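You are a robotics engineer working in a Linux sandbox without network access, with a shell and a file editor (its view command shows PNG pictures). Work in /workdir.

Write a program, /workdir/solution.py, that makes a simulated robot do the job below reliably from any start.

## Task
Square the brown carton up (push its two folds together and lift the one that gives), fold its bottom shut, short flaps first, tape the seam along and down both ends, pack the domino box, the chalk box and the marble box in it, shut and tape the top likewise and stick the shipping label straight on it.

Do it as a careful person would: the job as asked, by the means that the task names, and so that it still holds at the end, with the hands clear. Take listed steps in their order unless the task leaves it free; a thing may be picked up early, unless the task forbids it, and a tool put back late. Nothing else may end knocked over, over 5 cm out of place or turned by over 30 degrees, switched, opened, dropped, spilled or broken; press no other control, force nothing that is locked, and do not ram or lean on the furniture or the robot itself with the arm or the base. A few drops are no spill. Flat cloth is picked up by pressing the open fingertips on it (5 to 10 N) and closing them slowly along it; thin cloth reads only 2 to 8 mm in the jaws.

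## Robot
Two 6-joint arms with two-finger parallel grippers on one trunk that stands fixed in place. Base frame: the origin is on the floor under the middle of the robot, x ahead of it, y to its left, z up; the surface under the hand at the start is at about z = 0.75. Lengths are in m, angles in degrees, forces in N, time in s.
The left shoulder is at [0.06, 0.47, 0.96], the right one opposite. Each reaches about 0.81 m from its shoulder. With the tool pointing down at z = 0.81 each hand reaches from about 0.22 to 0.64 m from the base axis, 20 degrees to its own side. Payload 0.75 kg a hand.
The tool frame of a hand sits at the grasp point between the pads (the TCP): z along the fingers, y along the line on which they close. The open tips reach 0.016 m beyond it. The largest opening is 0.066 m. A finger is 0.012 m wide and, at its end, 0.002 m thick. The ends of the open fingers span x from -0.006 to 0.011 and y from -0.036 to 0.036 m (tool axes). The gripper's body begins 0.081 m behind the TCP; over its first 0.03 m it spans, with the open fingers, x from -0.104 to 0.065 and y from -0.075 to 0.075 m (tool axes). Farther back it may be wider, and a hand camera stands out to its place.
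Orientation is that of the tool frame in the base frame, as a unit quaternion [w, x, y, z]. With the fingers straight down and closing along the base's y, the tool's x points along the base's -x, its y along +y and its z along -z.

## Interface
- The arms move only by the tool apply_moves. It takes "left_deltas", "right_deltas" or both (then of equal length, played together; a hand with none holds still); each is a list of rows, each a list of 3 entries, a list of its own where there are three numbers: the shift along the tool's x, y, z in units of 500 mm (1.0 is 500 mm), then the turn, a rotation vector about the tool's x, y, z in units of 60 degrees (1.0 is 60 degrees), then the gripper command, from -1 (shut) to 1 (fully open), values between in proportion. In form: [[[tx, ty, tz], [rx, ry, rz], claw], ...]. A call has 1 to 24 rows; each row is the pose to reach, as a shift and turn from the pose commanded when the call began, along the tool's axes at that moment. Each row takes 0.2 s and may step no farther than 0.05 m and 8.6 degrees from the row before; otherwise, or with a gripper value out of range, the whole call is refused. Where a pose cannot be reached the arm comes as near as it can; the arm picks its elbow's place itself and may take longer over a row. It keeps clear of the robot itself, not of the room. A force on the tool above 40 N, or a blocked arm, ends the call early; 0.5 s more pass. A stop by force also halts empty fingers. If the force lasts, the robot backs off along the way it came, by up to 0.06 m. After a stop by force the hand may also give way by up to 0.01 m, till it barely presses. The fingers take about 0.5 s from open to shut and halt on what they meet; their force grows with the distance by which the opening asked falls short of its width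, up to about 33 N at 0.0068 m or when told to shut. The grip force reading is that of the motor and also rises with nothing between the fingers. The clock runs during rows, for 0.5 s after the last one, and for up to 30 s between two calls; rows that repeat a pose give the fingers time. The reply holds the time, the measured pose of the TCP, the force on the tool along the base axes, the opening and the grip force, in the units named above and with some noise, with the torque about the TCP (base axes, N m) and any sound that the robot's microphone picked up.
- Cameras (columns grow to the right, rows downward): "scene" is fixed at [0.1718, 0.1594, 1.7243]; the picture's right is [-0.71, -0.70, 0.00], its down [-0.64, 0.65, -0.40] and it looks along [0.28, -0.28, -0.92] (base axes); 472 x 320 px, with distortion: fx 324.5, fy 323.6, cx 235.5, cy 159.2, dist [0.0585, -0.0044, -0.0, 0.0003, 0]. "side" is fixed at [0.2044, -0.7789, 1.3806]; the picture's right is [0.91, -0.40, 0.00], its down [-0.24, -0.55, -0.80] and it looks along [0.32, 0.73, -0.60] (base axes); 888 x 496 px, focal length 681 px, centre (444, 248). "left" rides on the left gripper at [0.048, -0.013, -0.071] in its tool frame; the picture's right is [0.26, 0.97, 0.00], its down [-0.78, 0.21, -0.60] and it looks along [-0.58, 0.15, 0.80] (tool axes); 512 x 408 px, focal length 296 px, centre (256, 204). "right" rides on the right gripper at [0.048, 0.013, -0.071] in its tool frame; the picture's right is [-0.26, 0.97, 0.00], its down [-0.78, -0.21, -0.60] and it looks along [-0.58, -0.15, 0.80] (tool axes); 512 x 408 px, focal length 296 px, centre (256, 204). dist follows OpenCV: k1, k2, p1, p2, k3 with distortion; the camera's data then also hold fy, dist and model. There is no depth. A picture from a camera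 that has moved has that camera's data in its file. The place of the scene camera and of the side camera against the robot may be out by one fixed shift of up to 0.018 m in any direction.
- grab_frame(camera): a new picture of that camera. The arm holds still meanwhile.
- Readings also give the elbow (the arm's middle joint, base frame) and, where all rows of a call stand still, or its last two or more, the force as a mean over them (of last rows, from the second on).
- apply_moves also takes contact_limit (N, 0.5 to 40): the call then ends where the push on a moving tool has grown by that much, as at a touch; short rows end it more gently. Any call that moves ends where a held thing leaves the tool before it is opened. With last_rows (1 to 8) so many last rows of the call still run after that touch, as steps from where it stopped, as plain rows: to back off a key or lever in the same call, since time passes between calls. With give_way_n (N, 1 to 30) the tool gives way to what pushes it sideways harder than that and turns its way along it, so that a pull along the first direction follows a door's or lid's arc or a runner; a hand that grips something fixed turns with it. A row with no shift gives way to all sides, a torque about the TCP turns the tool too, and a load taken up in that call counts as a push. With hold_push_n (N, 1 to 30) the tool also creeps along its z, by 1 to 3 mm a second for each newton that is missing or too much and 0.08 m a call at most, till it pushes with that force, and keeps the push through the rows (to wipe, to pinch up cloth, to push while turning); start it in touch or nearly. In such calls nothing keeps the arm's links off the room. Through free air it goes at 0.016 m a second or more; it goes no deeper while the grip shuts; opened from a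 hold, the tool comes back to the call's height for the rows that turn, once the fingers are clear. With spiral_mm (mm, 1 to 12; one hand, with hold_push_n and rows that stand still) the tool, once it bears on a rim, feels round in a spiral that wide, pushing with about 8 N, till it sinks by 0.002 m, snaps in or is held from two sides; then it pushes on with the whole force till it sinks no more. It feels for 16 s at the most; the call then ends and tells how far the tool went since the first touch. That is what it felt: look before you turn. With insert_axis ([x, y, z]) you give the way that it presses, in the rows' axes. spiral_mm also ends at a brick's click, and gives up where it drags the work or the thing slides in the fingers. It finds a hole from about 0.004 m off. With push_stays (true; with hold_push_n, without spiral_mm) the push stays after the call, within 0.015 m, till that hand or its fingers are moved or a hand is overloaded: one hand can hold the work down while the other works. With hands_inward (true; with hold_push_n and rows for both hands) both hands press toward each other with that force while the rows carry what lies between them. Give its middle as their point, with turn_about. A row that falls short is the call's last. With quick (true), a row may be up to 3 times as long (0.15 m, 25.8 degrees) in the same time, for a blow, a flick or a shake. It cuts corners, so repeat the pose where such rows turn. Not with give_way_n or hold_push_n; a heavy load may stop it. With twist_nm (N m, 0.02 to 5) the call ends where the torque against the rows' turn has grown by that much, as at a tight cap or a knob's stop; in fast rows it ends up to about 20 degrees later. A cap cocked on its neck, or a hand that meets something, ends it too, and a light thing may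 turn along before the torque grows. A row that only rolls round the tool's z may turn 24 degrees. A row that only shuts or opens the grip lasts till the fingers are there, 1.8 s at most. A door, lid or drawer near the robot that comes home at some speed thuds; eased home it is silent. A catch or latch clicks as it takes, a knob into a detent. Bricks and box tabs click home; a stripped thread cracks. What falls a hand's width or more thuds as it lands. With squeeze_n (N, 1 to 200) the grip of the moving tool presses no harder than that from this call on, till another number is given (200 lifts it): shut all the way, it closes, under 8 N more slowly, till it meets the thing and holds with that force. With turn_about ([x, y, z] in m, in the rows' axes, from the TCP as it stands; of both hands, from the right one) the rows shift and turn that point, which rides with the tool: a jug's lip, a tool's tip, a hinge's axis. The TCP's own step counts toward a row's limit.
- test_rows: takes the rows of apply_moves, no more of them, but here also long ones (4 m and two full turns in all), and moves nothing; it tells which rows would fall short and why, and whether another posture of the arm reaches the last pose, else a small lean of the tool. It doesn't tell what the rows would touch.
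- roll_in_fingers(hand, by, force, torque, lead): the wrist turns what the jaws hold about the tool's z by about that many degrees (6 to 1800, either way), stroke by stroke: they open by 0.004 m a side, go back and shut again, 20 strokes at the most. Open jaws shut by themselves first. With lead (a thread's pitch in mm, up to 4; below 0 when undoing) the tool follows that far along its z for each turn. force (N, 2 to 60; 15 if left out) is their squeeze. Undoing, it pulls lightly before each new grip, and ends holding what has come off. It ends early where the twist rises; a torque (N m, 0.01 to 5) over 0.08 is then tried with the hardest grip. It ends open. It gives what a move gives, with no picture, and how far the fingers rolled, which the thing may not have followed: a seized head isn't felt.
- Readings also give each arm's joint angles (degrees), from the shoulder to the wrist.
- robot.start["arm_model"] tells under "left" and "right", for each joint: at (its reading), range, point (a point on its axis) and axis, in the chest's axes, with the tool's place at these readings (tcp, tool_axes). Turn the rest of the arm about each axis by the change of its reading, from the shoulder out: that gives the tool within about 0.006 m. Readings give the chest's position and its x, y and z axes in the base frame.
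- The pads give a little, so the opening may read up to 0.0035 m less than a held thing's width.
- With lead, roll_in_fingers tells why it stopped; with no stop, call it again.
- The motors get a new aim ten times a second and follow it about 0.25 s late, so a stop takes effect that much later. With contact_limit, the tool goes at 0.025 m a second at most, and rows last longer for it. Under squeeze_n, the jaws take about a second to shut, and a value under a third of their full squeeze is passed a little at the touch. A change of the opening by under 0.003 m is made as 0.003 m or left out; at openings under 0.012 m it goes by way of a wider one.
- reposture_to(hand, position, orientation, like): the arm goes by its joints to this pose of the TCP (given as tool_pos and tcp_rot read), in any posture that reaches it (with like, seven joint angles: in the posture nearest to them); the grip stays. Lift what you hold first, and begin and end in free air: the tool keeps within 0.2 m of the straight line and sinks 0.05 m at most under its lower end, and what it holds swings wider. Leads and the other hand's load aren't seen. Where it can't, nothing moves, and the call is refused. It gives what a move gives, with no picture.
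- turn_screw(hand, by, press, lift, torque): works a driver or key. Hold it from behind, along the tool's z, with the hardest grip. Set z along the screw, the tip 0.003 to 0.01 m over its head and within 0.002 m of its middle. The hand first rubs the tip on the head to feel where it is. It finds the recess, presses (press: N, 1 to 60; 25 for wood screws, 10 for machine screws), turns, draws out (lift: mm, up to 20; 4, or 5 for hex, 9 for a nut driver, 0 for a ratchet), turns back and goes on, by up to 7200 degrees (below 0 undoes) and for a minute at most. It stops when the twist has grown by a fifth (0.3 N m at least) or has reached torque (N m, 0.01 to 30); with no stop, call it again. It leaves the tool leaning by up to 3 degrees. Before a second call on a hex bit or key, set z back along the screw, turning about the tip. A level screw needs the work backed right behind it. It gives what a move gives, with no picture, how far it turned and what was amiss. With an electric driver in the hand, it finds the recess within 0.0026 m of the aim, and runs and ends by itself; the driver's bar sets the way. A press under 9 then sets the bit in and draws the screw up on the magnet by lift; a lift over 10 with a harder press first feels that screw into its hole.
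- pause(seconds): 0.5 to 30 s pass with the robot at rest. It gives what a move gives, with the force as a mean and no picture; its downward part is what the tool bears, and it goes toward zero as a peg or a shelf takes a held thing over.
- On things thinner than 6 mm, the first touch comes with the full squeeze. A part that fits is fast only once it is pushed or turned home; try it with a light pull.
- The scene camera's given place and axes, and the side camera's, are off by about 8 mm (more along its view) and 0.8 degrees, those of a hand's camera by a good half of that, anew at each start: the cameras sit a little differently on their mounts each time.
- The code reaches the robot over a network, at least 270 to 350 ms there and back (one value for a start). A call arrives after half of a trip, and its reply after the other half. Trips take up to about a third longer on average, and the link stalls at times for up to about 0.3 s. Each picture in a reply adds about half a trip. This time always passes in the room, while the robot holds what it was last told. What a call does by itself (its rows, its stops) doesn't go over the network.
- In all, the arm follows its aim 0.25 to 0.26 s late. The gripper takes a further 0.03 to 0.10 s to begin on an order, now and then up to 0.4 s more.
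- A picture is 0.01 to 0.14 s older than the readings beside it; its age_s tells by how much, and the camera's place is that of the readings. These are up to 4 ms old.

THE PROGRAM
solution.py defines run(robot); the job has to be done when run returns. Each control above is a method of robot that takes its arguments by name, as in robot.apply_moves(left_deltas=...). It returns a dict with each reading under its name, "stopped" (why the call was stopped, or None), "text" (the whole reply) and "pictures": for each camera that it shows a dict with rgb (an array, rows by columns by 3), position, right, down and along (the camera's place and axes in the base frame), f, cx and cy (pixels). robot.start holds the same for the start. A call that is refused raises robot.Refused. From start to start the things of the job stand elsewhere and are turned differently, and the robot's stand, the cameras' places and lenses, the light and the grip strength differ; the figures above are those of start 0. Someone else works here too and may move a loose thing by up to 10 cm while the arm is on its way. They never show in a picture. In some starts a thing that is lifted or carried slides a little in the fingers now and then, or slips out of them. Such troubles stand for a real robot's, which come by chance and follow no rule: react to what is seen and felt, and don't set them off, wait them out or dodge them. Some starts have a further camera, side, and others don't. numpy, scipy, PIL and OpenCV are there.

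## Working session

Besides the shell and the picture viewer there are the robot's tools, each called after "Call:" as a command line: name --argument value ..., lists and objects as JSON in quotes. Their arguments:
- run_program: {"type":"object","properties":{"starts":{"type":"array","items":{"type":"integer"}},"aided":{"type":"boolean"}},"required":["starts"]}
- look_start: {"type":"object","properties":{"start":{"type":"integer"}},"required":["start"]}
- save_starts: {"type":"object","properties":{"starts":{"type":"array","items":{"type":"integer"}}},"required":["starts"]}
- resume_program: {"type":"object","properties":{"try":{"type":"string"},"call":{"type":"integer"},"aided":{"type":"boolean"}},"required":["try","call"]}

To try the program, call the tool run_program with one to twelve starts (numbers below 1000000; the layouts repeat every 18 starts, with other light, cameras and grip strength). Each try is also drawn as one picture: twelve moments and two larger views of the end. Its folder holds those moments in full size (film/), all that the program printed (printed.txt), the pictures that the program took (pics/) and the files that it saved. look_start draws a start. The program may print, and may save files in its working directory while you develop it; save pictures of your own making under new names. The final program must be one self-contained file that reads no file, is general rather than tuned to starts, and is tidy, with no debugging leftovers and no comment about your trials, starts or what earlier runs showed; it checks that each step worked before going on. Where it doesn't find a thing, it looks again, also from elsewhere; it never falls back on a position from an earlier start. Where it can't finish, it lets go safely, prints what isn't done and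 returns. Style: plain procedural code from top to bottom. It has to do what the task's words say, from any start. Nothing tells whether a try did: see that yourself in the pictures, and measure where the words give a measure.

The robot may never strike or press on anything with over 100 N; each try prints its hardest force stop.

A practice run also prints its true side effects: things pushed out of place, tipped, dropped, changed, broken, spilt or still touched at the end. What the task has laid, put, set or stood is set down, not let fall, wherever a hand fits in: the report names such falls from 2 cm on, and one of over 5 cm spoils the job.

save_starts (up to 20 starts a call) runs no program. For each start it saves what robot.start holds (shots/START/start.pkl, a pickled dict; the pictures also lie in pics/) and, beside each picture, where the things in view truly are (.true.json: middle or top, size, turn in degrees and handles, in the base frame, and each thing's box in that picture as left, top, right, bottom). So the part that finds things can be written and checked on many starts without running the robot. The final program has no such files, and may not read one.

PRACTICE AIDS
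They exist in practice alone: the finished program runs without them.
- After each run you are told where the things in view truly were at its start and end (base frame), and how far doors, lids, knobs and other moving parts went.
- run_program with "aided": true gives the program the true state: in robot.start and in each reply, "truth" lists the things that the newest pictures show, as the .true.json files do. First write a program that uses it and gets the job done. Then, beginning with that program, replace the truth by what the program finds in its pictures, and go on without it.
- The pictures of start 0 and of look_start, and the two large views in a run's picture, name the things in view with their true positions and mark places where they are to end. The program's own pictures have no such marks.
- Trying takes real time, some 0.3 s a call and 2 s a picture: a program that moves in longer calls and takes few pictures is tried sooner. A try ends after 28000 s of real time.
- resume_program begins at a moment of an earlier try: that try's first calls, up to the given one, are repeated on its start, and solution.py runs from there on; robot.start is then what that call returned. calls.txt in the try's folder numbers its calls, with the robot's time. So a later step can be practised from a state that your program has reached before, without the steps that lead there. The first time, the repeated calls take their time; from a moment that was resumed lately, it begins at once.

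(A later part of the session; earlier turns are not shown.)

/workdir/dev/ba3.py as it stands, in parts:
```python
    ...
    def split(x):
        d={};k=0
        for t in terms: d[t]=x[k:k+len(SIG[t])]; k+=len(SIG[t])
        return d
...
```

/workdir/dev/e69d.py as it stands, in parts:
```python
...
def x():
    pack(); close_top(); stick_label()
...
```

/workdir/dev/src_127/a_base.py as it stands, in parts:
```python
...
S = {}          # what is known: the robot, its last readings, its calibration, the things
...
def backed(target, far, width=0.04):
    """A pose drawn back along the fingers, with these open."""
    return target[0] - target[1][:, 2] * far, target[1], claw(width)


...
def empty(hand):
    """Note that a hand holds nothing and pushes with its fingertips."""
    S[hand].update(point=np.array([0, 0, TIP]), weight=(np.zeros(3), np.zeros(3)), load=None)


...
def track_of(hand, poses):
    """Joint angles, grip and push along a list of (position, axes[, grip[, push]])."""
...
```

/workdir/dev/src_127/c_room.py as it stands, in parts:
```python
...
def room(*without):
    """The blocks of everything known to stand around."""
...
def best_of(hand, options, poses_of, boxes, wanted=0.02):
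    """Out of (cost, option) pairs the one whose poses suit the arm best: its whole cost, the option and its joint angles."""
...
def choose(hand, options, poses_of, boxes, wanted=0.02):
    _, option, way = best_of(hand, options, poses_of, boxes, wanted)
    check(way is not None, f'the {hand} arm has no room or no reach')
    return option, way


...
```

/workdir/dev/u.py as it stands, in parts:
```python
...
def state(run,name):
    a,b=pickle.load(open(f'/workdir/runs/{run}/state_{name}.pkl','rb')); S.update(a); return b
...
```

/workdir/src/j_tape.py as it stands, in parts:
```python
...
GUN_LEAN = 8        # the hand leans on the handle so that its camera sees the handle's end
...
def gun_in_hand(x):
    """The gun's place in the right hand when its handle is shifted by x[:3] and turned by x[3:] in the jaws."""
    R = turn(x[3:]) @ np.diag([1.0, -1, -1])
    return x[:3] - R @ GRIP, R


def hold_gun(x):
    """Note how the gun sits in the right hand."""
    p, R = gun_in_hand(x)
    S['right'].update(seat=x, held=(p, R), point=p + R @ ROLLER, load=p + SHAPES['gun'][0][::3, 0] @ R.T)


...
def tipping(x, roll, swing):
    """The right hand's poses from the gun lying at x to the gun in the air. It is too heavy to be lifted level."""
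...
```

```bash
cd /workdir && cat src/a_base.py src/c_room.py
```

```text
"""Set a carton up, tape its bottom, pack three boxes in it, tape its top and label it.

The arms and cameras are calibrated from pictures of the table. Things are found by fitting their edges to pictures,
and are looked at again before and after each step. The job's steps are listed in STEPS, at the end.
"""
from itertools import groupby, product

import cv2
import numpy as np
from scipy.sparse.csgraph import dijkstra
from scipy.spatial.distance import cdist
from scipy.spatial.transform import Rotation

HANDS = ('left', 'right')
X, Y, Z = np.eye(3)
S = {}          # what is known: the robot, its last readings, its calibration, the things


class Failed(Exception):
    """A step of the job that could not be done."""


def check(condition, complaint):
    if not condition:
        raise Failed(complaint)


# ---------------------------------------------------------------- geometry

def sind(a):
    return np.sin(np.radians(a))


def cosd(a):
    return np.cos(np.radians(a))


def norm(v):
    return float(np.linalg.norm(v))


def unit(v):
    return np.asarray(v, float) / norm(v)


def ramp(x, a, b):
    """Goes from 0 at a to 1 at b."""
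    return np.clip((x - a) / (b - a), 0, 1)


def wrap(a, period=360):
    return (a + period / 2) % period - period / 2


def heading(a):
    return np.array([cosd(a), sind(a), 0.0])


def yaw_of(v):
    return float(np.degrees(np.arctan2(v[1], v[0])))


def turn(degrees):
    """Rotation matrix of a rotation vector in degrees."""
    return cv2.Rodrigues(np.radians(np.array(degrees, float)))[0]


def turn_of(R):
    return np.degrees(Rotation.from_matrix(R).as_rotvec())


def axes_zy(z, y):
    """Tool axes with the fingers along z, closing as near along y as can be."""
    z = unit(z)
    y = unit(y - z * np.dot(y, z))
    return np.column_stack([np.cross(y, z), y, z])


def axes_zx(z, x):
    z = unit(z)
    x = unit(x - z * np.dot(x, z))
    return np.column_stack([x, np.cross(z, x), z])


def placed(point, R, offset):
    """The tool pose that brings the tool's point `offset` to `point`."""
    return point - R @ np.asarray(offset, float), R


def shifted(target, by):
    """A pose with its grip, shifted and without any push."""
    return (target[0] + by, *target[1:3])


def backed(target, far, width=0.04):
    """A pose drawn back along the fingers, with these open."""
    return target[0] - target[1][:, 2] * far, target[1], claw(width)


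# ---------------------------------------------------------------- the arms

LIMITS = np.array([[-175, 175], [-104, 70], [2, 178], [-175, 175], [-105, 126], [-175, 175]], float)
STIFFNESS = np.array([3.7, 3.7, 3.7, 0.9, 1.7, 0.18])      # N m for a degree
UPPER, FORE, HAND, BEND = 0.30594, 0.3, 0.1997, 11.31
SIDE = {'left': -1, 'right': 1}
OTHER = {'left': 'right', 'right': 'left'}
TIP = 0.016


def about_z(a):
    c, s = cosd(a), sind(a)
    return np.array([[c, -s, 0], [s, c, 0], [0, 0, 1.0]])


def about_y(a):
    c, s = cosd(a), sind(a)
    return np.array([[c, 0, s], [0, 1.0, 0], [-s, 0, c]])


def shoulder(hand):
    return np.array([0.06, -SIDE[hand] * 0.47, 0.96])


def links(hand, q):
    """Elbow, wrist, TCP and tool axes at the joint angles q."""
    s = SIDE[hand]
    A = about_z(s * q[0])
    B = A @ about_y(q[1] + q[2])
    R = B @ about_z(s * q[3]) @ about_y(q[4]) @ about_z(s * q[5])
    elbow = shoulder(hand) + A @ about_y(q[1] + BEND)[:, 2] * UPPER
    wrist = elbow + B[:, 2] * FORE
    return elbow, wrist, wrist + R[:, 2] * HAND, R


def forward(hand, q):
    return links(hand, q)[2:]


def inverse(hand, p, R, near=None, margin=0.0):
    """Joint angles for a tool pose, in the posture nearest to `near`; None if there are none."""
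    s = SIDE[hand]
    d = p - R[:, 2] * HAND - shoulder(hand)
    reach = norm(d)
    if not 0.1 < reach < UPPER + FORE - 0.002 - margin * 0.002:
        return None
    azimuth = yaw_of(d)
    down = np.degrees(np.arccos(d[2] / reach))
    q2 = down - BEND - np.degrees(np.arccos((UPPER ** 2 + reach ** 2 - FORE ** 2) / (2 * UPPER * reach)))
    pitch = down + np.degrees(np.arccos((FORE ** 2 + reach ** 2 - UPPER ** 2) / (2 * FORE * reach)))
    W = (about_z(azimuth) @ about_y(pitch)).T @ R
    found = []
    for f in (1, -1):
        q = np.array([s * azimuth, q2, pitch - q2, s * yaw_of(f * W[:, 2]),
                      f * np.degrees(np.arccos(np.clip(W[2, 2], -1, 1))), s * yaw_of([-f * W[2, 0], f * W[2, 1]])])
        if (q >= LIMITS[:, 0] + margin).all() and (q <= LIMITS[:, 1] - margin).all():
            found.append(q)
    near = np.array([30, 0, 90, 0, 90, 0]) if near is None else near
    return min(found, key=lambda q: np.abs(q - near).sum()) if found else None


def read_pose(hand):
    w, x, y, z = S['read'][hand + '_tcp_rot']
    return np.array(S['read'][hand + '_tool_pos']), Rotation.from_quat([x, y, z, w]).as_matrix()


def read_joints(hand):
    coarse = np.delete(S['read'][hand + '_joint angles'], 2)
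    fine = inverse(hand, *read_pose(hand), near=coarse)
    return coarse if fine is None or np.abs(fine - coarse).max() > 0.5 else fine


def joints(hand):
    """The true joint angles: the readings plus their calibrated offsets."""
    return read_joints(hand) + S[hand]['offset']


def pose(hand):
    return forward(hand, joints(hand))


def aim(hand):
    """What the hand was last told: position, axes, grip and push."""
    return (*forward(hand, S[hand]['aim']), S[hand]['grip'], S[hand]['push'])


def gap(hand):
    return S['read'][hand + '_finger_gap']


def claw(width):
    return float(np.clip(2 * width / 0.066 - 1, -1, 1))


def call(name, **arguments):
    reply = getattr(S['robot'], name)(**arguments)
    if 'time' in reply:
        S['read'] = reply
        S['heard'] += ''.join(line for line in reply['text'].split('\n') if line.startswith('heard'))
    return reply


def trailing(hand, q, way):
    """How far the soft joints stay behind their command when they move in the senses `way`."""
    elbow, wrist, tcp, _ = links(hand, q)
    out = heading(SIDE[hand] * q[0])
    load = 9.81 * np.dot(0.85 * elbow + 0.99 * wrist + 0.36 * tcp - 2.2 * shoulder(hand), out)
    friction = np.array([0.17, 0.1 + 0.16 * load, 0.32, 0.23, 0.29, 0.23]) * S[hand]['friction']
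    return friction * way + np.array([0, -0.06 - 0.17 * load, -0.5, 0.05, 0.12, 0])


def yielding(hand, q, forces):
    """How far the soft joints give way where the hand exerts forces: a list of (force, its point in tool axes)."""
    elbow, wrist, tcp, R = links(hand, q)
    s = SIDE[hand]
    across, fore = about_z(s * q[0])[:, 1], unit(wrist - elbow)
    axes = np.array([s * Z, across, across, s * fore, turn(fore * s * q[3]) @ across, s * R[:, 2]])
    origins = np.array([shoulder(hand), shoulder(hand), elbow, wrist, wrist, wrist])
    return sum((axes * np.cross(tcp + R @ point - origins, force)).sum(1) for force, point in forces) / STIFFNESS


def reposture(hand, q, command):
    """Have the robot take an arm to the joint angles q, at which its tool reads as `command`."""
    call('reposture_to', hand=hand, position=command[0].tolist(), like=np.insert(q - S[hand]['offset'], 2, 0).tolist(),
         orientation=np.roll(Rotation.from_matrix(command[1]).as_quat(), 1).tolist())
    S[hand].update(command=command, aim=q, way=np.zeros(6), push=np.zeros(3))


def sync(hand):
    """Command the pose where the arm stands, so that the commanded pose is known exactly."""
    try:
        reposture(hand, joints(hand), read_pose(hand))
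    except S['robot'].Refused:
        S[hand].update(command=read_pose(hand), aim=joints(hand), way=np.zeros(6), push=np.zeros(3))


def rows_of(hand, commands):
    p0, R0 = S[hand]['command']
    return [[(R0.T @ (p - p0) / 0.5).tolist(), (turn_of(R0.T @ R) / 60).tolist(), float(g)] for p, R, g in commands]


def empty(hand):
    """Note that a hand holds nothing and pushes with its fingertips."""
    S[hand].update(point=np.array([0, 0, TIP]), weight=(np.zeros(3), np.zeros(3)), load=None)


def idle(hand):
    return S[hand]['load'] is None and not S[hand]['push'].any()


def play(tracks, **options):
    """Run lists of (true joint angles, grip, push) for one or both arms. False if the robot stopped early."""
    commands = {hand: [] for hand in tracks}
    last = {hand: S[hand]['command'] for hand in tracks}
    for hand in tracks:
        S[hand]['aim'] = joints(hand)
    for k in range(max(len(track) for track in tracks.values())):
        goal, parts = {}, 1
        for hand, track in tracks.items():
            q, grip, push = track[min(k, len(track) - 1)]
            arm = S[hand]
            arm['way'] = np.clip(arm['way'] + (q - arm['aim']) / 0.25, -1, 1)
            arm.update(aim=q, grip=grip, push=push)
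            given = yielding(hand, q, [(push, arm['point']), arm['weight']])
            p, R = forward(hand, q - arm['offset'] + trailing(hand, q, arm['way']) + given)
            goal[hand] = p, turn_of(last[hand][1].T @ R)
            parts = max(parts, int(norm(p - last[hand][0]) / 0.049) + 1, int(norm(goal[hand][1]) / 8.4) + 1)
        for hand, (p, spin) in goal.items():
            p0, R0 = last[hand]
            commands[hand] += [(p0 + (p - p0) * i / parts, R0 @ turn(spin * i / parts), S[hand]['grip'])
                               for i in range(1, parts + 1)]
            last[hand] = commands[hand][-1][:2]
    for k in range(0, len(commands[hand]), 24):
        reply = call('apply_moves', **{h + '_deltas': rows_of(h, c[k:k + 24]) for h, c in commands.items()}, **options)
        for hand in tracks:
            S[hand]['command'] = commands[hand][k:k + 24][-1][:2]
        if reply['stopped'] or 'out of reach' in reply['text']:
            pressing = {h: [(S[h]['aim'], S[h]['grip'], S[h]['push'])] for h in HANDS if h not in tracks and S[h]['push'].any()}
            for hand in HANDS:
                sync(hand)
            if pressing:
                play(pressing)
            return False
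    return True


def track_of(hand, poses):
    """Joint angles, grip and push along a list of (position, axes[, grip[, push]])."""
    q, grip, track = S[hand]['aim'], S[hand]['grip'], []
    for target in poses:
        q, before = inverse(hand, target[0], target[1], near=q), q
        if q is None or (track and np.abs(q - before).max() > 60):
            raise Failed(f'the {hand} hand cannot reach {np.round(target[0], 3)}')
        grip = target[2] if len(target) > 2 else grip
        track.append((q, grip, target[3] if len(target) > 3 else np.zeros(3)))
    return track


def follow(hold=0, left=None, right=None, **options):
    """Move along lists of poses, one for each row."""
    lists = {hand: poses for hand, poses in zip(HANDS, (left, right)) if poses}
    return play({hand: track_of(hand, poses + poses[-1:] * hold) for hand, poses in lists.items()}, **options)


def between(a, b, count):
    """Poses from a to b. The grip is b's from the first; a push grows or fades on the way."""
    spin = turn_of(a[1].T @ b[1])
    pushes = [end[3] if len(end) > 3 else np.zeros(3) for end in (a, b)]
    return [(a[0] + (b[0] - a[0]) * f, a[1] @ turn(spin * f), *b[2:3],
             *([pushes[0] + (pushes[1] - pushes[0]) * f] if len(b) > 2 else [])) for f in np.arange(1, count + 1) / count]


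def rows_needed(a, b, step):
    return int(max(norm(b[0] - a[0]) / step, norm(turn_of(a[1].T @ b[1])) / min(7, step * 250))) + 1


def move(left=None, right=None, step=0.035, **options):
    """Move one or both tools in a straight line to (position, axes[, grip])."""
    goals = {hand: goal for hand, goal in zip(HANDS, (left, right)) if goal is not None}
    count = max(rows_needed(aim(hand), goal, step) for hand, goal in goals.items())
    return follow(**{hand: between(aim(hand), goal, count) for hand, goal in goals.items()}, **options)


def shift(hand, by, push=None, **options):
    p, R, grip, _ = aim(hand)
    return move(**{hand: (p + by, R, grip, np.zeros(3) if push is None else push)}, **options)


def sweep(poses_at, a, b, step, **options):
    """Move along the poses that a function gives by hand, for values from a to b."""
    poses = [poses_at(value) for value in np.linspace(a, b, int(abs(b - a) / step + 0.99) + 1)[1:]]
    return follow(**{hand: [both[hand] for both in poses] for hand in poses[0]}, **options)


def set_grip(hand, grip, hold=2, **options):
    return play({hand: [(S[hand]['aim'], grip, S[hand]['push'])] * (1 + hold)}, **options)


def joint_track(hand, way, grip, step):
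    """Rows that lead by the joints through a list of joint angles."""
    track, grip = [], S[hand]['grip'] if grip is None else grip
    for a, b in zip([S[hand]['aim'], *way], way):
        poses = [forward(hand, q) for q in np.linspace(a, b, 11)]
        count = 10 * max(max(norm(m[0] - n[0]) / step, norm(turn_of(m[1].T @ n[1])) / (190 * step))
                         for m, n in zip(poses, poses[1:]))
        count = int(max(count, np.abs(b - a).max() / 12)) + 1
        track += [(q, grip, np.zeros(3)) for q in np.linspace(a, b, count + 1)[1:]]
    return track


def swing_joints(hand, way, grip=None, step=0.04):
    """Move by the joints through a list of joint angles. Rows cannot turn the wrist over, so the robot does that."""
    for flipped, part in groupby(way, lambda q: q[4] < 0):
        part = list(part)
        if flipped != (S[hand]['aim'][4] < 0):
            try:
                reposture(hand, part[0], forward(hand, part[0] - S[hand]['offset']))
            except S['robot'].Refused:
                return False
        if not play({hand: joint_track(hand, part, grip, step)}):
            return False
    return True


def carry(hand, poses):
    """Move along poses with something in the hand, going on after a stop. False if it has been lost."""
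    for _ in range(3):
        if follow(**{hand: poses}, hold=1) or gap(hand) < 0.001:
            break
        poses = poses[int(np.argmin([rows_needed(aim(hand), target, 0.004) for target in poses])):]
    return gap(hand) >= 0.001


# ---------------------------------------------------------------- room to move

def block(centre, size, R=np.eye(3)):
    return np.array(centre, float), R, np.array(size, float) / 2


def outline(low, high, spacing=0.022):
    """Points along the edges of a box."""
    lines = [np.linspace(a, b, int(abs(b - a) / spacing) + 2) for a, b in zip(low, high)]
    grid = np.stack(np.meshgrid(*lines, indexing='ij'), -1).reshape(-1, 3)
    return grid[((grid == np.array(low)) | (grid == np.array(high))).sum(1) >= 2]


TRUNK = [block([-0.08, 0, 0.798], [0.52, 1.4, 0.08]), block([0, 0, 1.3], [0.08, 0.08, 1.0]),
         *(block(shoulder(hand) - Z * 0.06, [0.17, 0.17, 0.17]) for hand in HANDS)]
HOUSING = np.vstack([outline([-0.017, -0.075, -0.097], [0.017, 0.075, -0.078]),
                     outline([0.02, -0.03, -0.092], [0.068, 0.03, -0.068]),
                     outline([-0.104, -0.026, -0.14], [-0.035, 0.026, -0.09]),
                     outline([-0.035, -0.028, -0.24], [0.028, 0.028, -0.1], 0.035)])
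FINGER = np.array([[x, y, z] for z, xs, ys in ((0.016, (-0.003, 0.008), (0.002,)), (-0.003, (-0.01, 0.013), (0, 0.01)),
                                               (-0.022, (-0.018, 0.019), (0, 0.018)), (-0.04, (-0.025, 0.025), (0.005, 0.025)),
                                               (-0.06, (-0.025, 0.025), (0.005, 0.03))) for x in xs for y in ys])
FINGER_ROOT = np.array([[-0.03, 0.0, -0.085], [-0.03, 0.05, -0.085], [0.02, 0.04, -0.05]])
PARKED = {'left': np.array([25.0, -25, 125, 0, 75, 20]), 'right': np.array([25.0, -25, 125, 0, 75, 20])}


def gripper_points(width):
    finger = FINGER + [0, width / 2, 0]
    return np.vstack([finger, finger * [1, -1, 1], HOUSING])


def body(hand, q, grip=None):
    """Points on a hand, its forearm and what it holds, with a radius for each."""
    elbow, wrist, p, R = links(hand, q)
    points = gripper_points(gap(hand) if grip is None else (grip + 1) * 0.033)
    points = p + (points if S[hand]['load'] is None else np.vstack([points, S[hand]['load']])) @ R.T
    return np.vstack([points, np.linspace(wrist, elbow, 9)]), np.r_[np.zeros(len(points)), np.full(9, 0.045)]


def eaves(x):
    """The room under the flared flaps of the upright carton: a hand does not get down into it."""
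    return [block(on_flap(k, x[k], 0.06) - Z * 0.045, [2 * LONG, 0.02, 0.07], about_z(x[YAW]))
            for k in (LEFT, RIGHT) if x[k] < -15 and x[PITCH] == x[TILT] == 0]


def room(*without):
    """The blocks of everything known to stand around."""
    boxes = TRUNK + [block([0.7, 0, S['table'] - 0.05], [1.2, 2, 0.1])] * ('table' not in without)
    for name, x in S['things'].items():
        if name not in without:
            boxes = boxes + list(shape_at(name)[1]) + (eaves(x) if name == 'carton' else [])
    return boxes


def clearance(solid, boxes):
    """The smallest distance of a body from the blocks; below zero where it is in one."""
    centres, axes, halves = map(np.array, zip(*boxes))
    d = np.abs((solid[0] - centres[:, None]) @ axes) - halves[:, None]
    return float((np.linalg.norm(np.maximum(d, 0), axis=-1) + np.minimum(d.max(-1), 0) - solid[1]).min())


def apart(a, b):
    return float((cdist(a[0], b[0]) - a[1][:, None] - b[1]).min())


def joint_way(hand, poses, first):
    """Joint angles along the poses, beginning in the posture nearest to `first`; None where there is no such way."""
    way, q = [], first
    for target in poses:
        q = inverse(hand, target[0], target[1], near=q, margin=4)
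        if q is None or (way and np.abs(q - way[-1]).max() > 110):
            return None
        way.append(q)
    return np.array(way)


def ease(way):
    """Degrees that a way keeps from the joints' ends and from a straight wrist or elbow."""
    return float(min((way - LIMITS[:, 0]).min(), (LIMITS[:, 1] - way).min(), np.abs(way[:, 4]).min() - 12,
                     way[:, 2].min() - 25))


def postures(hand, poses):
    """The ways along the poses with the wrist bent either way."""
    ways = {bend: joint_way(hand, poses, np.array([0, 0, 0, 0, 900 * bend, 0])) for bend in (1, -1)}
    return [way for bend, way in ways.items() if way is not None and (bend * way[:, 4] > 12).all()]


def effort(a, b):
    """About the seconds that it takes from one set of joint angles to another."""
    return np.linalg.norm((a - b) * [1.4, 1.4, 1.2, 0.7, 0.9, 0.7], axis=-1) / 40


def rate(hand, poses, boxes, wanted=0.02):
    """The best posture for a list of poses: what speaks against it (infinite if it cannot be done), and its joint angles."""
    best = np.inf, None
    for way in postures(hand, poses):
        free = min(clearance(body(hand, q, target[2] if len(target) > 2 else None), boxes) for q, target in zip(way, poses))
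        cost = (4 * ramp(ease(way), 16, -8) ** 2 + 6 * max(0, 1 - free / wanted) ** 2 + 0.04 * effort(way[0], S[hand]['aim'])
                + 0.2 * (way[0, 4] * S[hand]['aim'][4] < 0))
        if free > 0 and cost < best[0]:
            best = cost, way
    return best


def best_of(hand, options, poses_of, boxes, wanted=0.02):
    """Out of (cost, option) pairs the one whose poses suit the arm best: its whole cost, the option and its joint angles."""
    best = np.inf, None, None
    for price, option in sorted(options, key=lambda pair: pair[0]):
        if price < best[0]:
            cost, way = rate(hand, poses_of(option), boxes, wanted)
            best = min(best, (price + cost, option, way), key=lambda entry: entry[0])
    return best


def choose(hand, options, poses_of, boxes, wanted=0.02):
    _, option, way = best_of(hand, options, poses_of, boxes, wanted)
    check(way is not None, f'the {hand} arm has no room or no reach')
    return option, way


def route(hand, goal, grip, wanted=0.03):
    """Joint angles to pass on a free way to the goal; None if there is none. The wrist flips only by itself."""
    start, boxes, other = S[hand]['aim'], room(), body(OTHER[hand], joints(OTHER[hand]))

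    def free(q):
        solid = body(hand, q, grip)
        return min(clearance(solid, boxes), apart(solid, other) - 0.01)

    def passable(a, b):
        return all(free(q) > min(wanted, *(room_there + 0.05 * effort(q, end) for end, room_there in ends)) - 0.004
                   for q in np.linspace(a, b, int(effort(a, b) * 14) + 2))

    ends, nodes, flips = [(q, free(q)) for q in (start, goal)], [start, goal], []
    if start[4] * goal[4] > 0 and passable(start, goal):
        return [goal]
    for q in (start, goal):
        p, R = forward(hand, q)
        nodes += [inverse(hand, p + by * far, R, q, 6) for by in (Z, -R[:, 2], Z - R[:, 2]) for far in (0.05, 0.11)]
    nodes = nodes[:2] + [q for q in nodes[2:] if q is not None and abs(q[4]) > 16]
    random = np.random.default_rng(int(wanted * 1000))
    for k in range(500):
        q = start + (goal - start) * random.uniform() + random.normal([0, -15, 5, 0, 0, 0], 12 + k / 15)
        q = np.clip(q, LIMITS[:, 0] + 12, LIMITS[:, 1] - 12)
        q[4] = 18 if start[4] * goal[4] < 0 and k % 2 else q[4]
        if len(nodes) < 120 and abs(q[4]) >= 18 and q[2] > 35 and free(q) > wanted + 0.01:
            flips += [len(nodes)] if q[4] == 18 else []
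            nodes += [q, q * [1, 1, 1, 1, -1, 1]] if q[4] == 18 else [q]
    nodes = np.array(nodes)
    cost = np.where(nodes[:, None, 4] * nodes[:, 4] > 0, effort(nodes[:, None], nodes) + 0.3, 0)
    for k in flips:
        cost[k, k + 1] = cost[k + 1, k] = 1
    passed = set()
    for _ in range(600):
        before, path = dijkstra(cost, indices=0, return_predecessors=True)[1], [1]
        if before[1] < 0:
            return None
        while path[0]:
            path.insert(0, before[path[0]])
        for a, b in zip(path, path[1:]):
            if (a, b) not in passed and not passable(nodes[a], nodes[b]):
                cost[a, b] = cost[b, a] = 0
                break
            passed.add((a, b))
        else:
            return list(nodes[path[1:]])


def travel(hand, goal, grip=None):
    """Take an arm to the joint angles `goal`, clear of everything known. An idle other arm may have to give way."""
    other = OTHER[hand]
    for tries in range(4):
        if tries == 2:
            swing_joints(hand, route(hand, PARKED[hand], None) or [])
        way = route(hand, goal, grip)
        if way is None and idle(other):
            swing_joints(other, route(other, PARKED[other], None) or [])
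            way = route(hand, goal, grip)
        way = way or route(hand, goal, grip, 0.02) or route(hand, goal, grip, 0.012)
        check(way, f'the {hand} arm finds no free way')
        if swing_joints(hand, way, grip) and np.abs(joints(hand) - goal).max() < 12:
            return
        sync(hand)
    raise Failed(f'the {hand} arm is held up on its way')


def park(hand):
    travel(hand, PARKED[hand])


def make_room(hand, way):
    """Park the other arm if it stands idle near the way of this one."""
    other = body(OTHER[hand], joints(OTHER[hand]))
    if idle(OTHER[hand]) and min(apart(body(hand, q), other) for q in way) < 0.05:
        park(OTHER[hand])
```

```bash
cd /workdir && diff dev/full.py dev/e86.py; diff dev/full.py dev/e87.py; cut -c1-170 runs/130_start409/log.txt | head -40; cat runs/130_start409/printed.txt | head
```

```text
35a36,49
> def part():
>     x=upright(True); x[:4]=(0.3852,-0.1519,0.8039,-24.03); x[NEAR:RIGHT+1]=90; S['things']['carton']=x; S['aside']=0
>     for n in ITEMS: del S['things'][n]
>     g=S['things'].pop('gun')
>     call('pause',seconds=0.5); sync('right'); S['right']['grip']=-1.0; S['left']['aim']=joints('left')
>     hold_gun(np.r_[np.zeros(4), GUN_LEAN, 0]); S['right']['squeeze']=max(S['read']['right_grasp_force'], 15); print('squeeze',S['right']['squeeze'])
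>     S['right']['weight'] = Z * 4.5, S['right']['held'][1] @ (GUN_MIDDLE - GRIP)
>     print(start_tape())
> _rt=roll_to
> def roll_to(*a):
>     _rt(*a); print(np.round(A(*a[:2]),3),round(norm(a[3]),1),S['heard'],gtext(),gap('right'))
> def run(robot):
>     resume(robot,'128_start409','survey1'); DBG['quiet']=True
>     guarded(part)
35a36,54
> def part():
>     x=upright(True); x[:4]=(0.3852,-0.1519,0.8039,-24.03); x[NEAR:RIGHT+1]=90; S['things']['carton']=x; S['aside']=0
>     for n in ITEMS: del S['things'][n]
>     g=S['things'].pop('gun')
>     call('pause',seconds=0.5); sync('right'); S['right']['grip']=-1.0; S['left']['aim']=joints('left')
>     hold_gun(np.r_[np.zeros(4), GUN_LEAN, 0]); S['right']['squeeze']=max(S['read']['right_grasp_force'], 15); print('squeeze',S['right']['squeeze'])
>     S['right']['weight'] = Z * 4.5, S['right']['held'][1] @ (GUN_MIDDLE - GRIP)
>     lay_tape(); print('laid',gtext(),ctext()[:30])
>     for q in np.linspace(S['right']['aim'],GUN_WAY[-1],5)[1:]: swing_joints('right',[q]); print(S['heard'],gtext(),ctext()[:30])
> _lo=lift_off
> def lift_off(h,*a):
>     if not DBG.get('synced'): sync(h); DBG['synced']=1
>     _lo(h,*a)
> _rt=roll_to
> def roll_to(*a):
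>     _rt(*a); print(np.round(A(*a[:2]),3),round(norm(a[3]),1),S['heard'],gtext(),gap('right'))
> def run(robot):
>     resume(robot,'128_start409','survey1'); DBG['quiet']=True
>     guarded(part)
43 see_gun [190.   34.5 -21.6] piv -5.8  G piv-6 inp-0 tool[189  25 -26] carton[-95  11 129]
46 see_roller [-0.004 13.287]  G piv-6 inp-0 tool[190  26 -25] carton[-92  -1 106]
58 roll_tape [-126.   34.] 5.6 heard: rip, snap, rip  G piv2 inp-21 tool[209 -51  -2] carton[-126   10    8]
62 see_gun [201.   34.5  -8.2] piv -1.5  G piv1 inp-0 tool[218  25  -5] carton[-131   15   60]
66 see_roller [ 0.004 17.769]  G piv1 inp0 tool[221  27  -5] carton[-103   -3   65]
68 start_tape True  G piv0 inp1 tool[220  31  -7] carton[-101   -5   65]
70 roll_tape [-25.  64.] 8.7 heard: rip, rip  G piv-0 inp-0 tool[220  27  -9] carton[-33 -17  65]
84 roll_tape [98. 64.] 10.4 heard: rip, rip, ripheard: rip  G piv-1 inp-11 tool[220 -13 -11] carton[92 -9 64]
92 roll_tape [126.  -8.] 4.6 heard: rip, snap, rip  G piv1 inp21 tool[199 105  -4] carton[127   4 -10]
squeeze 21.0
[-0.126 -0.006] 4.0   G piv-2 inp-9 tool[198  -3 -13] carton[-126   12   -8] 0.0238
[-0.126  0.034] 4.6   G piv-1 inp-14 tool[198 -21  -9] carton[-127   15   25] 0.0252
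[-0.126 -0.006] 4.8   G piv1 inp-15 tool[204 -25  -4] carton[-126   30  -16] 0.0256
[-0.126  0.034] 5.6   G piv1 inp-20 tool[201 -45  -5] carton[-126   27   17] 0.0276
[-0.126 -0.006] 4.8 heard: rip  G piv2 inp-15 tool[212 -28  -2] carton[-125   14  -24] 0.0256
[-0.126  0.034] 5.6 heard: rip, snap, rip  G piv2 inp-21 tool[209 -51  -2] carton[-126   10    8] 0.028
[-0.094  0.064] 7.5 heard: rip, snap, ripheard: ripheard: rip  G piv1 inp0 tool[221  28  -5] carton[-101  -10   65] 0.0218
[-0.025  0.064] 8.7 heard: rip, rip  G piv-0 inp-0 tool[220  27  -9] carton[-33 -17  65] 0.0218
[-0.025  0.064] 7.5 heard: rip, rip  G piv-1 inp-1 tool[220  25 -13] carton[-32 -17  65] 0.0218
```

```bash
cd /workdir && for d in $(ls -d runs/1[01][0-9]_* runs/12[0-9]_* runs/130_* 2>/dev/null); do [ -f $d/log.txt ] && grep -H "roll_tape \[-126" $d/log.txt | sed 's/runs\///; s/\/log.txt//; s/heard: //g; s/tool\[[^]]*\]//; s/roll_tape \[-126. *34.\]//' | awk '{ if ($2!="5.6") print }' ; done | cut -c1-120; echo; for d in $(ls -d runs/1[01][0-9]_* runs/12[0-9]_*  2>/dev/null); do [ -f $d/log.txt ] && grep -h "roll_tape \[-126" $d/log.txt | grep " 5.6 " | sed 's/.*inp\(-\?[0-9]*\).*carton\[ *\([-0-9]*\) *\([-0-9]*\).*/\1:\3/' ; done | tr '\n' ' '
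```

```text
100_start31:194  6.0 rip  G piv-3 inp-20  carton[-128  -11   25]
101_start47:493  False   G piv-11 inp-20  carton[-127  -27   20]
101_start47:503  False   G piv-11 inp-21  carton[-128  -62   23]
101_start53:197  5.5 rip  G piv-3 inp-14  carton[-126    0   27]
101_start55:188  5.9 rip  G piv-0 inp-21  carton[-126    2   32]
101_start55:277  6.0 rip  G piv1 inp-21  carton[-126   -4   34]
101_start55:596  5.8 snap, rip  G piv10 inp-21  carton[-126    1   29]
101_start57:187  5.7 rip  G piv-2 inp-20  carton[-128    2   31]
101_start57:479  5.7 snap, rip  G piv1 inp-21  carton[-126    4   28]
101_start57:555  4.6 rip  G piv1 inp-15  carton[-125   11   31]
101_start60:204  False   G piv2 inp-25  carton[-127  -21   28]
101_start60:210  4.8 rip  G piv7 inp-17  carton[-126  -12   32]
101_start60:553  4.8 rip  G piv-2 inp-13  carton[-126  -13   28]
101_start60:598  4.8 rip  G piv-3 inp-15  carton[-127   -5   27]
101_start60:647  False   G piv-2 inp-24  carton[-124  -22   27]
101_start60:657  False   G piv0 inp-25  carton[-127  -38   31]
101_start60:700  4.9 snap, rip  G piv-2 inp-15  carton[-126   -4   24]
107_start62:237  5.5 rip  G piv-6 inp-14  carton[-126  -12   27]
107_start62:562  5.5 snap, rip  G piv1 inp-15  carton[-125    1   22]
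107_start77:210  5.3 rip  G piv-3 inp-14  carton[-127   12   24]
107_start77:505  5.2 snap, rip  G piv-6 inp-13  carton[-126   -1   28]
107_start85:185  5.5 rip  G piv-3 inp-13  carton[-126   -5   28]
113_start74:196  5.7 rip  G piv-3 inp-20  carton[-125   -2   28]
115_start83:196  5.9 rip  G piv-3 inp-19  carton[-126    2   34]
115_start83:512  4.8 snap, rip  G piv-3 inp-14  carton[-126    7   29]
123_start318:501  5.5 snap, rip  G piv-1 inp-14  carton[-127    7   28]

-6:-1 -7:-4 -7:-1 -7:-9 -6:-4 -8:0 -6:4 -7:-5 -8:0 -12:1 -13:5 -6:-5 -6:2 -10:-5 -13:0 -8:-1 -7:3 -6:4 -7:3 -8:4 -10:3 -7:4 -7:9 -7:0 -6:-1 -7:10 -6:10 -5:-1 -6:-1 -6:5 -6:3 -6:-3 -7:5 -6:4 -6:6 -7:5 -7:21 -7:5 -6:0 -8:3 -6:5 -7:3 -5:3 -7:4 -5:0 -6:3 -5:1 -7:4 -9:1 -9:1 -6:1 -5:1 -7:5 -10:3 -11:6 -10:4 -12:8 -6:4 -8:2 -9:6 -11:17 -12:2 -13:4 -7:3 -7:6 -8:1 -8:0 -5:2 -7:4 -14:7 -21:5 
```

```bash
cd /workdir && cat dev/u.py | head -60; grep -n "def reach_for" -A32 src/f_look.py; ls runs/*/state_survey1.pkl | wc -l; grep -n "^YAW\|YAW, " src/e_things.py | head -3
```

```text
import os,sys
for f in sorted(os.listdir('/workdir/src')):
    if f.endswith('.py') and f[0]!='z': exec(open('/workdir/src/'+f).read())
import pickle,glob
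np.set_printoptions(precision=4, suppress=True, linewidth=170)
def A(*v): return np.array(v,float)
def shots_of(run): return [pickle.load(open(f,'rb')) for f in sorted(glob.glob(f'/workdir/runs/{run}/shot_*.pkl'))]
def state(run,name):
    a,b=pickle.load(open(f'/workdir/runs/{run}/state_{name}.pkl','rb')); S.update(a); return b
def rect(s,O,a,b,na,nb,res):
    i,j=np.meshgrid(np.arange(na),np.arange(nb)); m=project(s,O+i[...,None]*res*a+j[...,None]*res*b).astype(np.float32)
    return cv2.remap(s['rgb'],m[...,0],m[...,1],cv2.INTER_CUBIC)
def save(ims,cols=None,name='a'):
    cols=cols or len(ims); H=max(i.shape[0] for i in ims); W=max(i.shape[1] for i in ims); M=np.zeros(((len(ims)+cols-1)//cols*H,cols*W,3),np.uint8)
    for k,i in enumerate(ims):
        if i.ndim==2: i=np.dstack([i]*3)
        M[k//cols*H:k//cols*H+i.shape[0],k%cols*W:k%cols*W+i.shape[1]]=i
    cv2.imwrite(f'/workdir/v/{name}.png',M[:,:,::-1])
import json
def layout(k):
    T={}
    for f in sorted(glob.glob(f'/workdir/shots/{k}/pics/*.true.json')):
        for t in json.load(open(f))['things']: T.setdefault(t['name'],t)
    return T
def draw(shot,shapes,others=(),scale=1.0,mask=True):
    im=shot['rgb'].copy()
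    if mask: im[free_view(shot)==0]//=2
    im=cv2.resize(im,None,fx=scale,fy=scale,interpolation=cv2.INTER_CUBIC)
    for sh,col in zip(shapes,[(255,0,255),(0,255,255),(255,255,0),(0,0,255)]*5):
        for a,b in (project(shot,sh[0][in_sight(shot,sh,others)])+.5)*scale-.5:
            if max(abs(a).max(),abs(b).max())<3000: cv2.line(im,tuple((a*16).astype(int)),tuple(((a+(b-a)*.5)*16).astype(int)),col,1,cv2.LINE_AA,4)
    return im
def finger_masks(s):
    p,R=s['tool']; f=FINGER+[0,s['gap']/2,0]; return [p+f@R.T,p+(f*[1,-1,1])@R.T]
def png_shot(folder,n,gap_=.066):
    f=glob.glob(f'/workdir/{folder}/{n:03d}_[lr]*.png')[0]; j=json.load(open(f[:-3]+'json')); h=f.split('_')[-1][:-4]
    j0=json.load(open(f'/workdir/{folder}/000_{h}.json'))
    Rm=Rotation.from_matrix(np.column_stack({'left':([0.26,0.97,0],[-0.78,0.21,-0.60],[-0.58,0.15,0.80]),'right':([-0.26,0.97,0],[-0.78,-0.21,-0.60],[-0.58,-0.15,0.80])}[h])).as_matrix(); pm=A(.048,.013*SIDE[h],-.071)
    if 'mount0' in S[h]: pm,Rm=S[h]['mount0']
    Rc=Rotation.from_matrix(np.column_stack([j['right'],j['down'],j['along']])).as_matrix(); R=Rc@Rm.T
    q=inverse(h,A(*j['position'])-R@pm,R,near=S.get('near'))
    return situated(dict(rgb=balanced(h,cv2.imread(f)[:,:,::-1]),f=j['f'],c=A(j['cx'],j['cy'])-.5,hand=h,q=q,other=PARKED[h],gap=gap_))
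150:def reach_for(name, hand, options, poses_of):
151-    """Take a hand to the first pose of the best (cost, option) pair that `options` gives, with the thing in its place."""
152-    doubt = True
153-    for tries in range(4):
154-        before = S['things'][name]
155-        option, way = choose(hand, options(), poses_of, room(name))
156-        make_room(hand, way)
157-        travel(hand, way[0], poses_of(option)[0][2])
158-        if not doubt or tries == 3 or still_there(name, HANDS if name == 'carton' else [hand]):
159-            return option
160-        doubt = norm(S['things'][name][:2] - before[:2]) > 0.006
82
40:YAW, PITCH, TILT, SHEAR, NEAR, FAR, LEFT, RIGHT = range(3, 11)
```

```bash
cd /workdir && cat > /tmp/pb.py <<'E'
exec(open('/workdir/dev/u.py').read())
import time
rng=np.random.default_rng(0); n=bad0=bad1=bad2=0; seen=set(); t0=time.time(); chg=0
for f in sorted(glob.glob('runs/*/state_survey1.pkl'))[::-1]:
    run=f.split('/')[1]; k=int(run.split('start')[1])%18
    if k in seen: continue
    try: state(run,'survey1')
    except Exception: continue
    if 'gun' not in S['things']: continue
    seen.add(k); x=S['things'].pop('gun'); S['things'].pop('carton'); empty('right')
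    S['read']={'right_finger_gap':.022,'left_finger_gap':0}
    gripped = np.r_[np.zeros(4), GUN_LEAN, 0]; S['right']['held'] = gun_in_hand(gripped)
    options = [(abs(roll) / 20 + abs(swing - 30) / 60, (roll, swing)) for roll in (0, 6, 11) for swing in (0, 15, 30, 45, 60)]
    def poses_of(option):
        poses = tipping(x, *option); return [backed(poses[0], 0.1, 0.05)] + poses[::2]
    option,way=choose('right',options,poses_of,room()); S['right']['aim']=way[-1]; out=''
    for sl,piv,deep in product((0.01,0.028),(-5,8,18),(0,)):
        hold_gun(np.r_[sl,0,deep,0,piv,0]); n+=1
        try: track_of('right',tipping(x,*option)[::-1]); a='.'
        except Failed: bad0+=1; a='X'
        c,o,w=best_of('right',options,lambda o:tipping(x,*o)[::-2],room('table'))
        if w is None: bad1+=1
        out+=' '+a+('-' if w is None else '%.1f%s'%(c,'f' if w[0,4]*way[-1,4]<0 else ''))
    print(k,option,int(way[-1,4]),out)
print(n,bad0,bad1,time.time()-t0)
E
OMP_NUM_THREADS=1 python /tmp/pb.py
```

```text
13 (0, 45) 105  .0.0 .0.3 .0.3 .0.0 .0.3 .0.4
10 (0, 30) 107  .0.0 .0.1 .0.3 .0.0 .0.1 .0.3
12 (0, 30) 108  .0.0 .0.0 .0.4 .0.0 .0.0 .0.4
9 (6, 30) 107  .0.4 .0.3 .0.5 .0.5 .0.3 .0.5
4 (0, 30) 112  .0.0 .0.0 .0.3 .0.0 .0.1 .0.3
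3 (6, 30) 101  .0.3 .0.4 .0.6 .0.3 .0.4 .0.5
1 (11, 30) 99  .0.7 .0.6 .0.7 .1.5 .0.6 .0.7
0 (0, 30) 111  .0.0 .0.0 .0.4 .0.1 .0.1 .0.4
16 (0, 30) 110  .0.1 .0.1 .0.4 .0.3 .0.0 .0.5
15 (6, 30) 102  .0.3 .0.3 .0.6 .0.2 .0.3 .0.5
14 (0, 30) 115  .0.0 .0.2 .0.3 .0.0 .0.3 .0.3
7 (6, 30) 104  .0.1 .0.3 .0.4 .0.0 .0.3 .0.4
5 (0, 60) 84  .0.3 .0.4 .0.5 .0.3 .0.3 .0.5
6 (6, 30) 105  .0.0 .0.3 .0.4 .0.1 .0.3 .0.4
2 (0, 30) 111  .0.0 .0.0 .0.3 .0.0 .0.1 .0.3
11 (0, 45) 102  .0.0 .0.3 .0.3 .0.0 .0.3 .0.3
8 (11, 30) 99  .0.3 .0.6 .0.6 .0.3 .0.5 .0.6
17 (0, 45) 104  .0.1 .0.3 .0.3 .0.2 .0.3 .0.3
108 0 0 2.5042765140533447
```

```bash
cd /workdir && sed -i 's/product((0.01,0.028),(-5,8,18),(0,))/product((0.0,0.045),(-15,-8,28),(0.012,))/' /tmp/pb.py && OMP_NUM_THREADS=1 python /tmp/pb.py; tail -5 runs/127_start409/calls.txt | cut -c1-200
```

```text
13 (0, 45) 105  .0.0 .0.0 .0.5 .0.2 .0.0 .0.5
10 (0, 30) 107  .0.1 .0.0 .0.6 .0.4 .0.0 X0.6
12 (0, 30) 108  .0.2 .0.0 X0.6 .0.5 .0.1 X0.5
9 (6, 30) 107  .0.7 .0.4 .0.8 .- .1.9 .0.7
4 (0, 30) 112  .0.1 .0.0 X0.4 .0.3 .0.0 X0.5
3 (6, 30) 101  .0.5 .0.3 .0.9 .0.7 .0.1 .0.8
1 (11, 30) 99  .2.0 .0.7 .1.0 .- .5.8 .0.9
0 (0, 30) 111  .0.4 .0.1 X0.6 .1.6 .0.3 X0.5
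16 (0, 30) 110  .0.5 .0.2 .0.6 .- .0.4 X0.7
15 (6, 30) 102  .0.6 .0.2 .0.9 .0.9 .0.4 .0.8
14 (0, 30) 115  .0.3 .0.0 X0.6 .0.4 .0.1 X0.6
7 (6, 30) 104  .0.4 .0.0 .0.8 .0.6 .0.1 .0.7
5 (0, 60) 84  .0.3 .0.3 .1.0 .0.1 .0.2 .0.5
6 (6, 30) 105  .0.5 .0.0 .0.8 .0.7 .0.3 .0.7
2 (0, 30) 111  .0.3 .0.0 X0.5 .0.4 .0.1 X0.5
11 (0, 45) 102  .0.0 .0.0 .0.5 .0.1 .0.0 .0.5
8 (11, 30) 99  .0.5 .0.3 .0.9 .0.9 .0.3 .1.0
17 (0, 45) 104  .0.5 .0.1 .0.6 .6.5 .0.3 .0.5
108 12 3 3.633449077606201
630 1358.6 s apply_moves
631 1361.0 s apply_moves
632 1363.7 s apply_moves
633 1365.4 s reposture_to
634 1368.6 s apply_moves
```

```bash
cd /workdir && cat > /tmp/pb2.py <<'E'
exec(open('/workdir/dev/u.py').read())
state('128_start409','survey1'); x=S['things'].pop('gun'); S['things'].pop('carton'); empty('right'); print(x[:4])
S['read']={'right_finger_gap':.022,'left_finger_gap':0}
options = [(abs(roll) / 20 + abs(swing - 30) / 60, (roll, swing)) for roll in (0, 6, 11) for swing in (0, 15, 30, 45, 60)]
for option in ((0,30),(0,45)):
  for sl in (0,.02,.04):
    out=''
    for piv in (-10,0,8,14,20,26,32):
        hold_gun(np.r_[sl,0,0,0,piv,0])
        try: track_of('right',tipping(x,*option)[::-1]); a='.'
        except Failed as e: a=str(e)[27:]
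        c,o,w=best_of('right',options,lambda o:tipping(x,*o)[::-2],room('table'))
        out+=' '+a+('-' if w is None else '%.1f'%c)
    print(option,sl,out)
E
OMP_NUM_THREADS=1 python /tmp/pb2.py
```

```text
[ 0.4576 -0.5737  0.7602 14.1286]
(0, 30) 0  .0.1 .0.2 .0.4 .0.4  [ 0.41  -0.589  1.007]0.5  [ 0.41  -0.589  1.007]0.6  [ 0.41  -0.589  1.007]0.6
(0, 30) 0.02  .0.1 .0.2 .0.4 .0.4  [ 0.391 -0.591  1.013]0.6  [ 0.391 -0.593  1.013]0.6  [ 0.392 -0.595  1.013]0.6
(0, 30) 0.04  .0.2 .0.3 .0.4  [ 0.372 -0.589  1.019]0.4  [ 0.372 -0.593  1.019]0.6  [ 0.372 -0.597  1.019]0.6  [ 0.373 -0.601  1.018]0.6
(0, 45) 0  .0.1 .0.2 .0.4 .0.4 .0.5 .0.6 .0.6
(0, 45) 0.02  .0.1 .0.2 .0.4 .0.4 .0.6 .0.6 .0.6
(0, 45) 0.04  .0.2 .0.3 .0.4 .0.4 .0.6 .0.6 .0.6
```

```bash
cd /workdir && cat src/y_job.py src/z_run.py; cat runs/127_start409/printed.txt; tail -22 runs/127_start409/calls.txt | tr '\n' ';'
```

```text
# ---------------------------------------------------------------- the job

def close_bottom():
    stand_on_flaps()
    close_end()


def fill():
    turn_over(pack_spot())
    pack()


def close_top():
    stand_carton(upright(True), 0)
    close_end()


STEPS = (('finding the things', survey), ('squaring the carton up', square_up), ('shutting and taping the bottom', close_bottom),
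         ('packing the boxes', fill), ('shutting and taping the top', close_top), ('sticking the label on', stick_label))


def let_go(hand):
    """Set down what a hand still holds, and take the hand clear."""
    if S[hand]['load'] is not None:
        p, R = pose(hand)
        shift(hand, Z * (S['table'] - (p + S[hand]['load'] @ R.T)[:, 2].min()), step=0.01, contact_limit=8)
        set_grip(hand, claw(gap(hand) + 0.012), hold=3)
        empty(hand)
    if pose(hand)[0][2] < S['table'] + 0.23:
        lift_off(hand, Z * 0.06)
    park(hand)


def run(robot):
    begin(robot)
    for k, (_, step) in enumerate(STEPS):
        try:
            step()
        except Exception as trouble:
            print(f'Not done: {"; ".join(name for name, _ in STEPS[k:])}. Reason: {trouble}.')
            break
    else:
        print('The carton is packed, taped and labelled.')
    for hand in HANDS:
        try:
            let_go(hand)
        except Exception as trouble:
            print(f'The {hand} hand stays where it is: {trouble}.')
Not done: shutting and taping the top; sticking the label on. Reason: the right hand cannot reach [ 0.373 -0.622  0.798].
613 1321.0 s apply_moves;614 1323.4 s apply_moves;615 1325.0 s apply_moves;616 1327.2 s apply_moves;617 1328.5 s apply_moves;618 1329.5 s reposture_to;619 1330.5 s reposture_to;620 1331.7 s apply_moves;621 1337.3 s apply_moves;622 1338.8 s apply_moves;623 1340.4 s apply_moves;624 1342.8 s apply_moves;625 1346.6 s apply_moves;626 1351.7 s apply_moves;627 1352.7 s reposture_to;628 1353.7 s reposture_to;629 1357.5 s apply_moves;630 1358.6 s apply_moves;631 1361.0 s apply_moves;632 1363.7 s apply_moves;633 1365.4 s reposture_to;634 1368.6 s apply_moves;
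```

```bash
cd /workdir && sed -n '540,634p' runs/127_start409/calls.txt | awk '{printf "%s:%.1f%s ", $1, $2-p, ($4=="apply_moves"?"":"_"substr($4,1,4)); p=$2}'; ls runs/127_start409/ runs/127_start409/film | tr '\n' ' '
```

```text
540:1154.2 541:4.3 542:2.2 543:5.6 544:4.5 545:1.6_repo 546:2.7 547:2.6 548:1.3_paus 549:0.3_grab 550:2.5 551:1.3_paus 552:0.3_grab 553:1.7 554:2.2 555:3.1 556:2.4 557:1.0 558:1.9 559:4.0 560:2.4 561:1.0 562:2.2 563:4.1 564:2.4 565:1.4 566:3.2 567:1.3_paus 568:0.3_grab 569:2.8 570:2.6 571:1.3_paus 572:0.3_grab 573:1.6 574:1.6 575:1.2 576:4.4 577:2.1 578:2.0 579:2.4 580:3.5 581:1.2 582:1.2 583:1.5 584:4.2 585:2.7 586:2.6 587:5.2 588:2.2 589:1.8 590:2.0 591:1.6 592:1.8 593:2.0 594:3.6 595:2.6 596:2.3 597:1.6 598:1.6 599:1.0 600:2.0 601:4.5 602:2.0 603:1.8 604:2.0 605:1.0 606:2.3 607:4.4 608:2.0 609:1.8 610:2.0 611:1.0 612:2.2 613:5.5 614:2.4 615:1.6 616:2.2 617:1.3 618:1.0_repo 619:1.0_repo 620:1.2 621:5.6 622:1.5 623:1.6 624:2.4 625:3.8 626:5.1 627:1.0_repo 628:1.0_repo 629:3.8 630:1.1 631:2.4 632:2.7 633:1.7_repo 634:3.2 runs/127_start409/: calls.txt film film.png pics printed.txt solution.py  runs/127_start409/film: 00_0s.png 01_37s.png 02_96s.png 03_141s.png 04_212s.png 05_309s.png 06_479s.png 07_662s.png 08_862s.png 09_1009s.png 10_1185s.png 11_1369s.png 
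```

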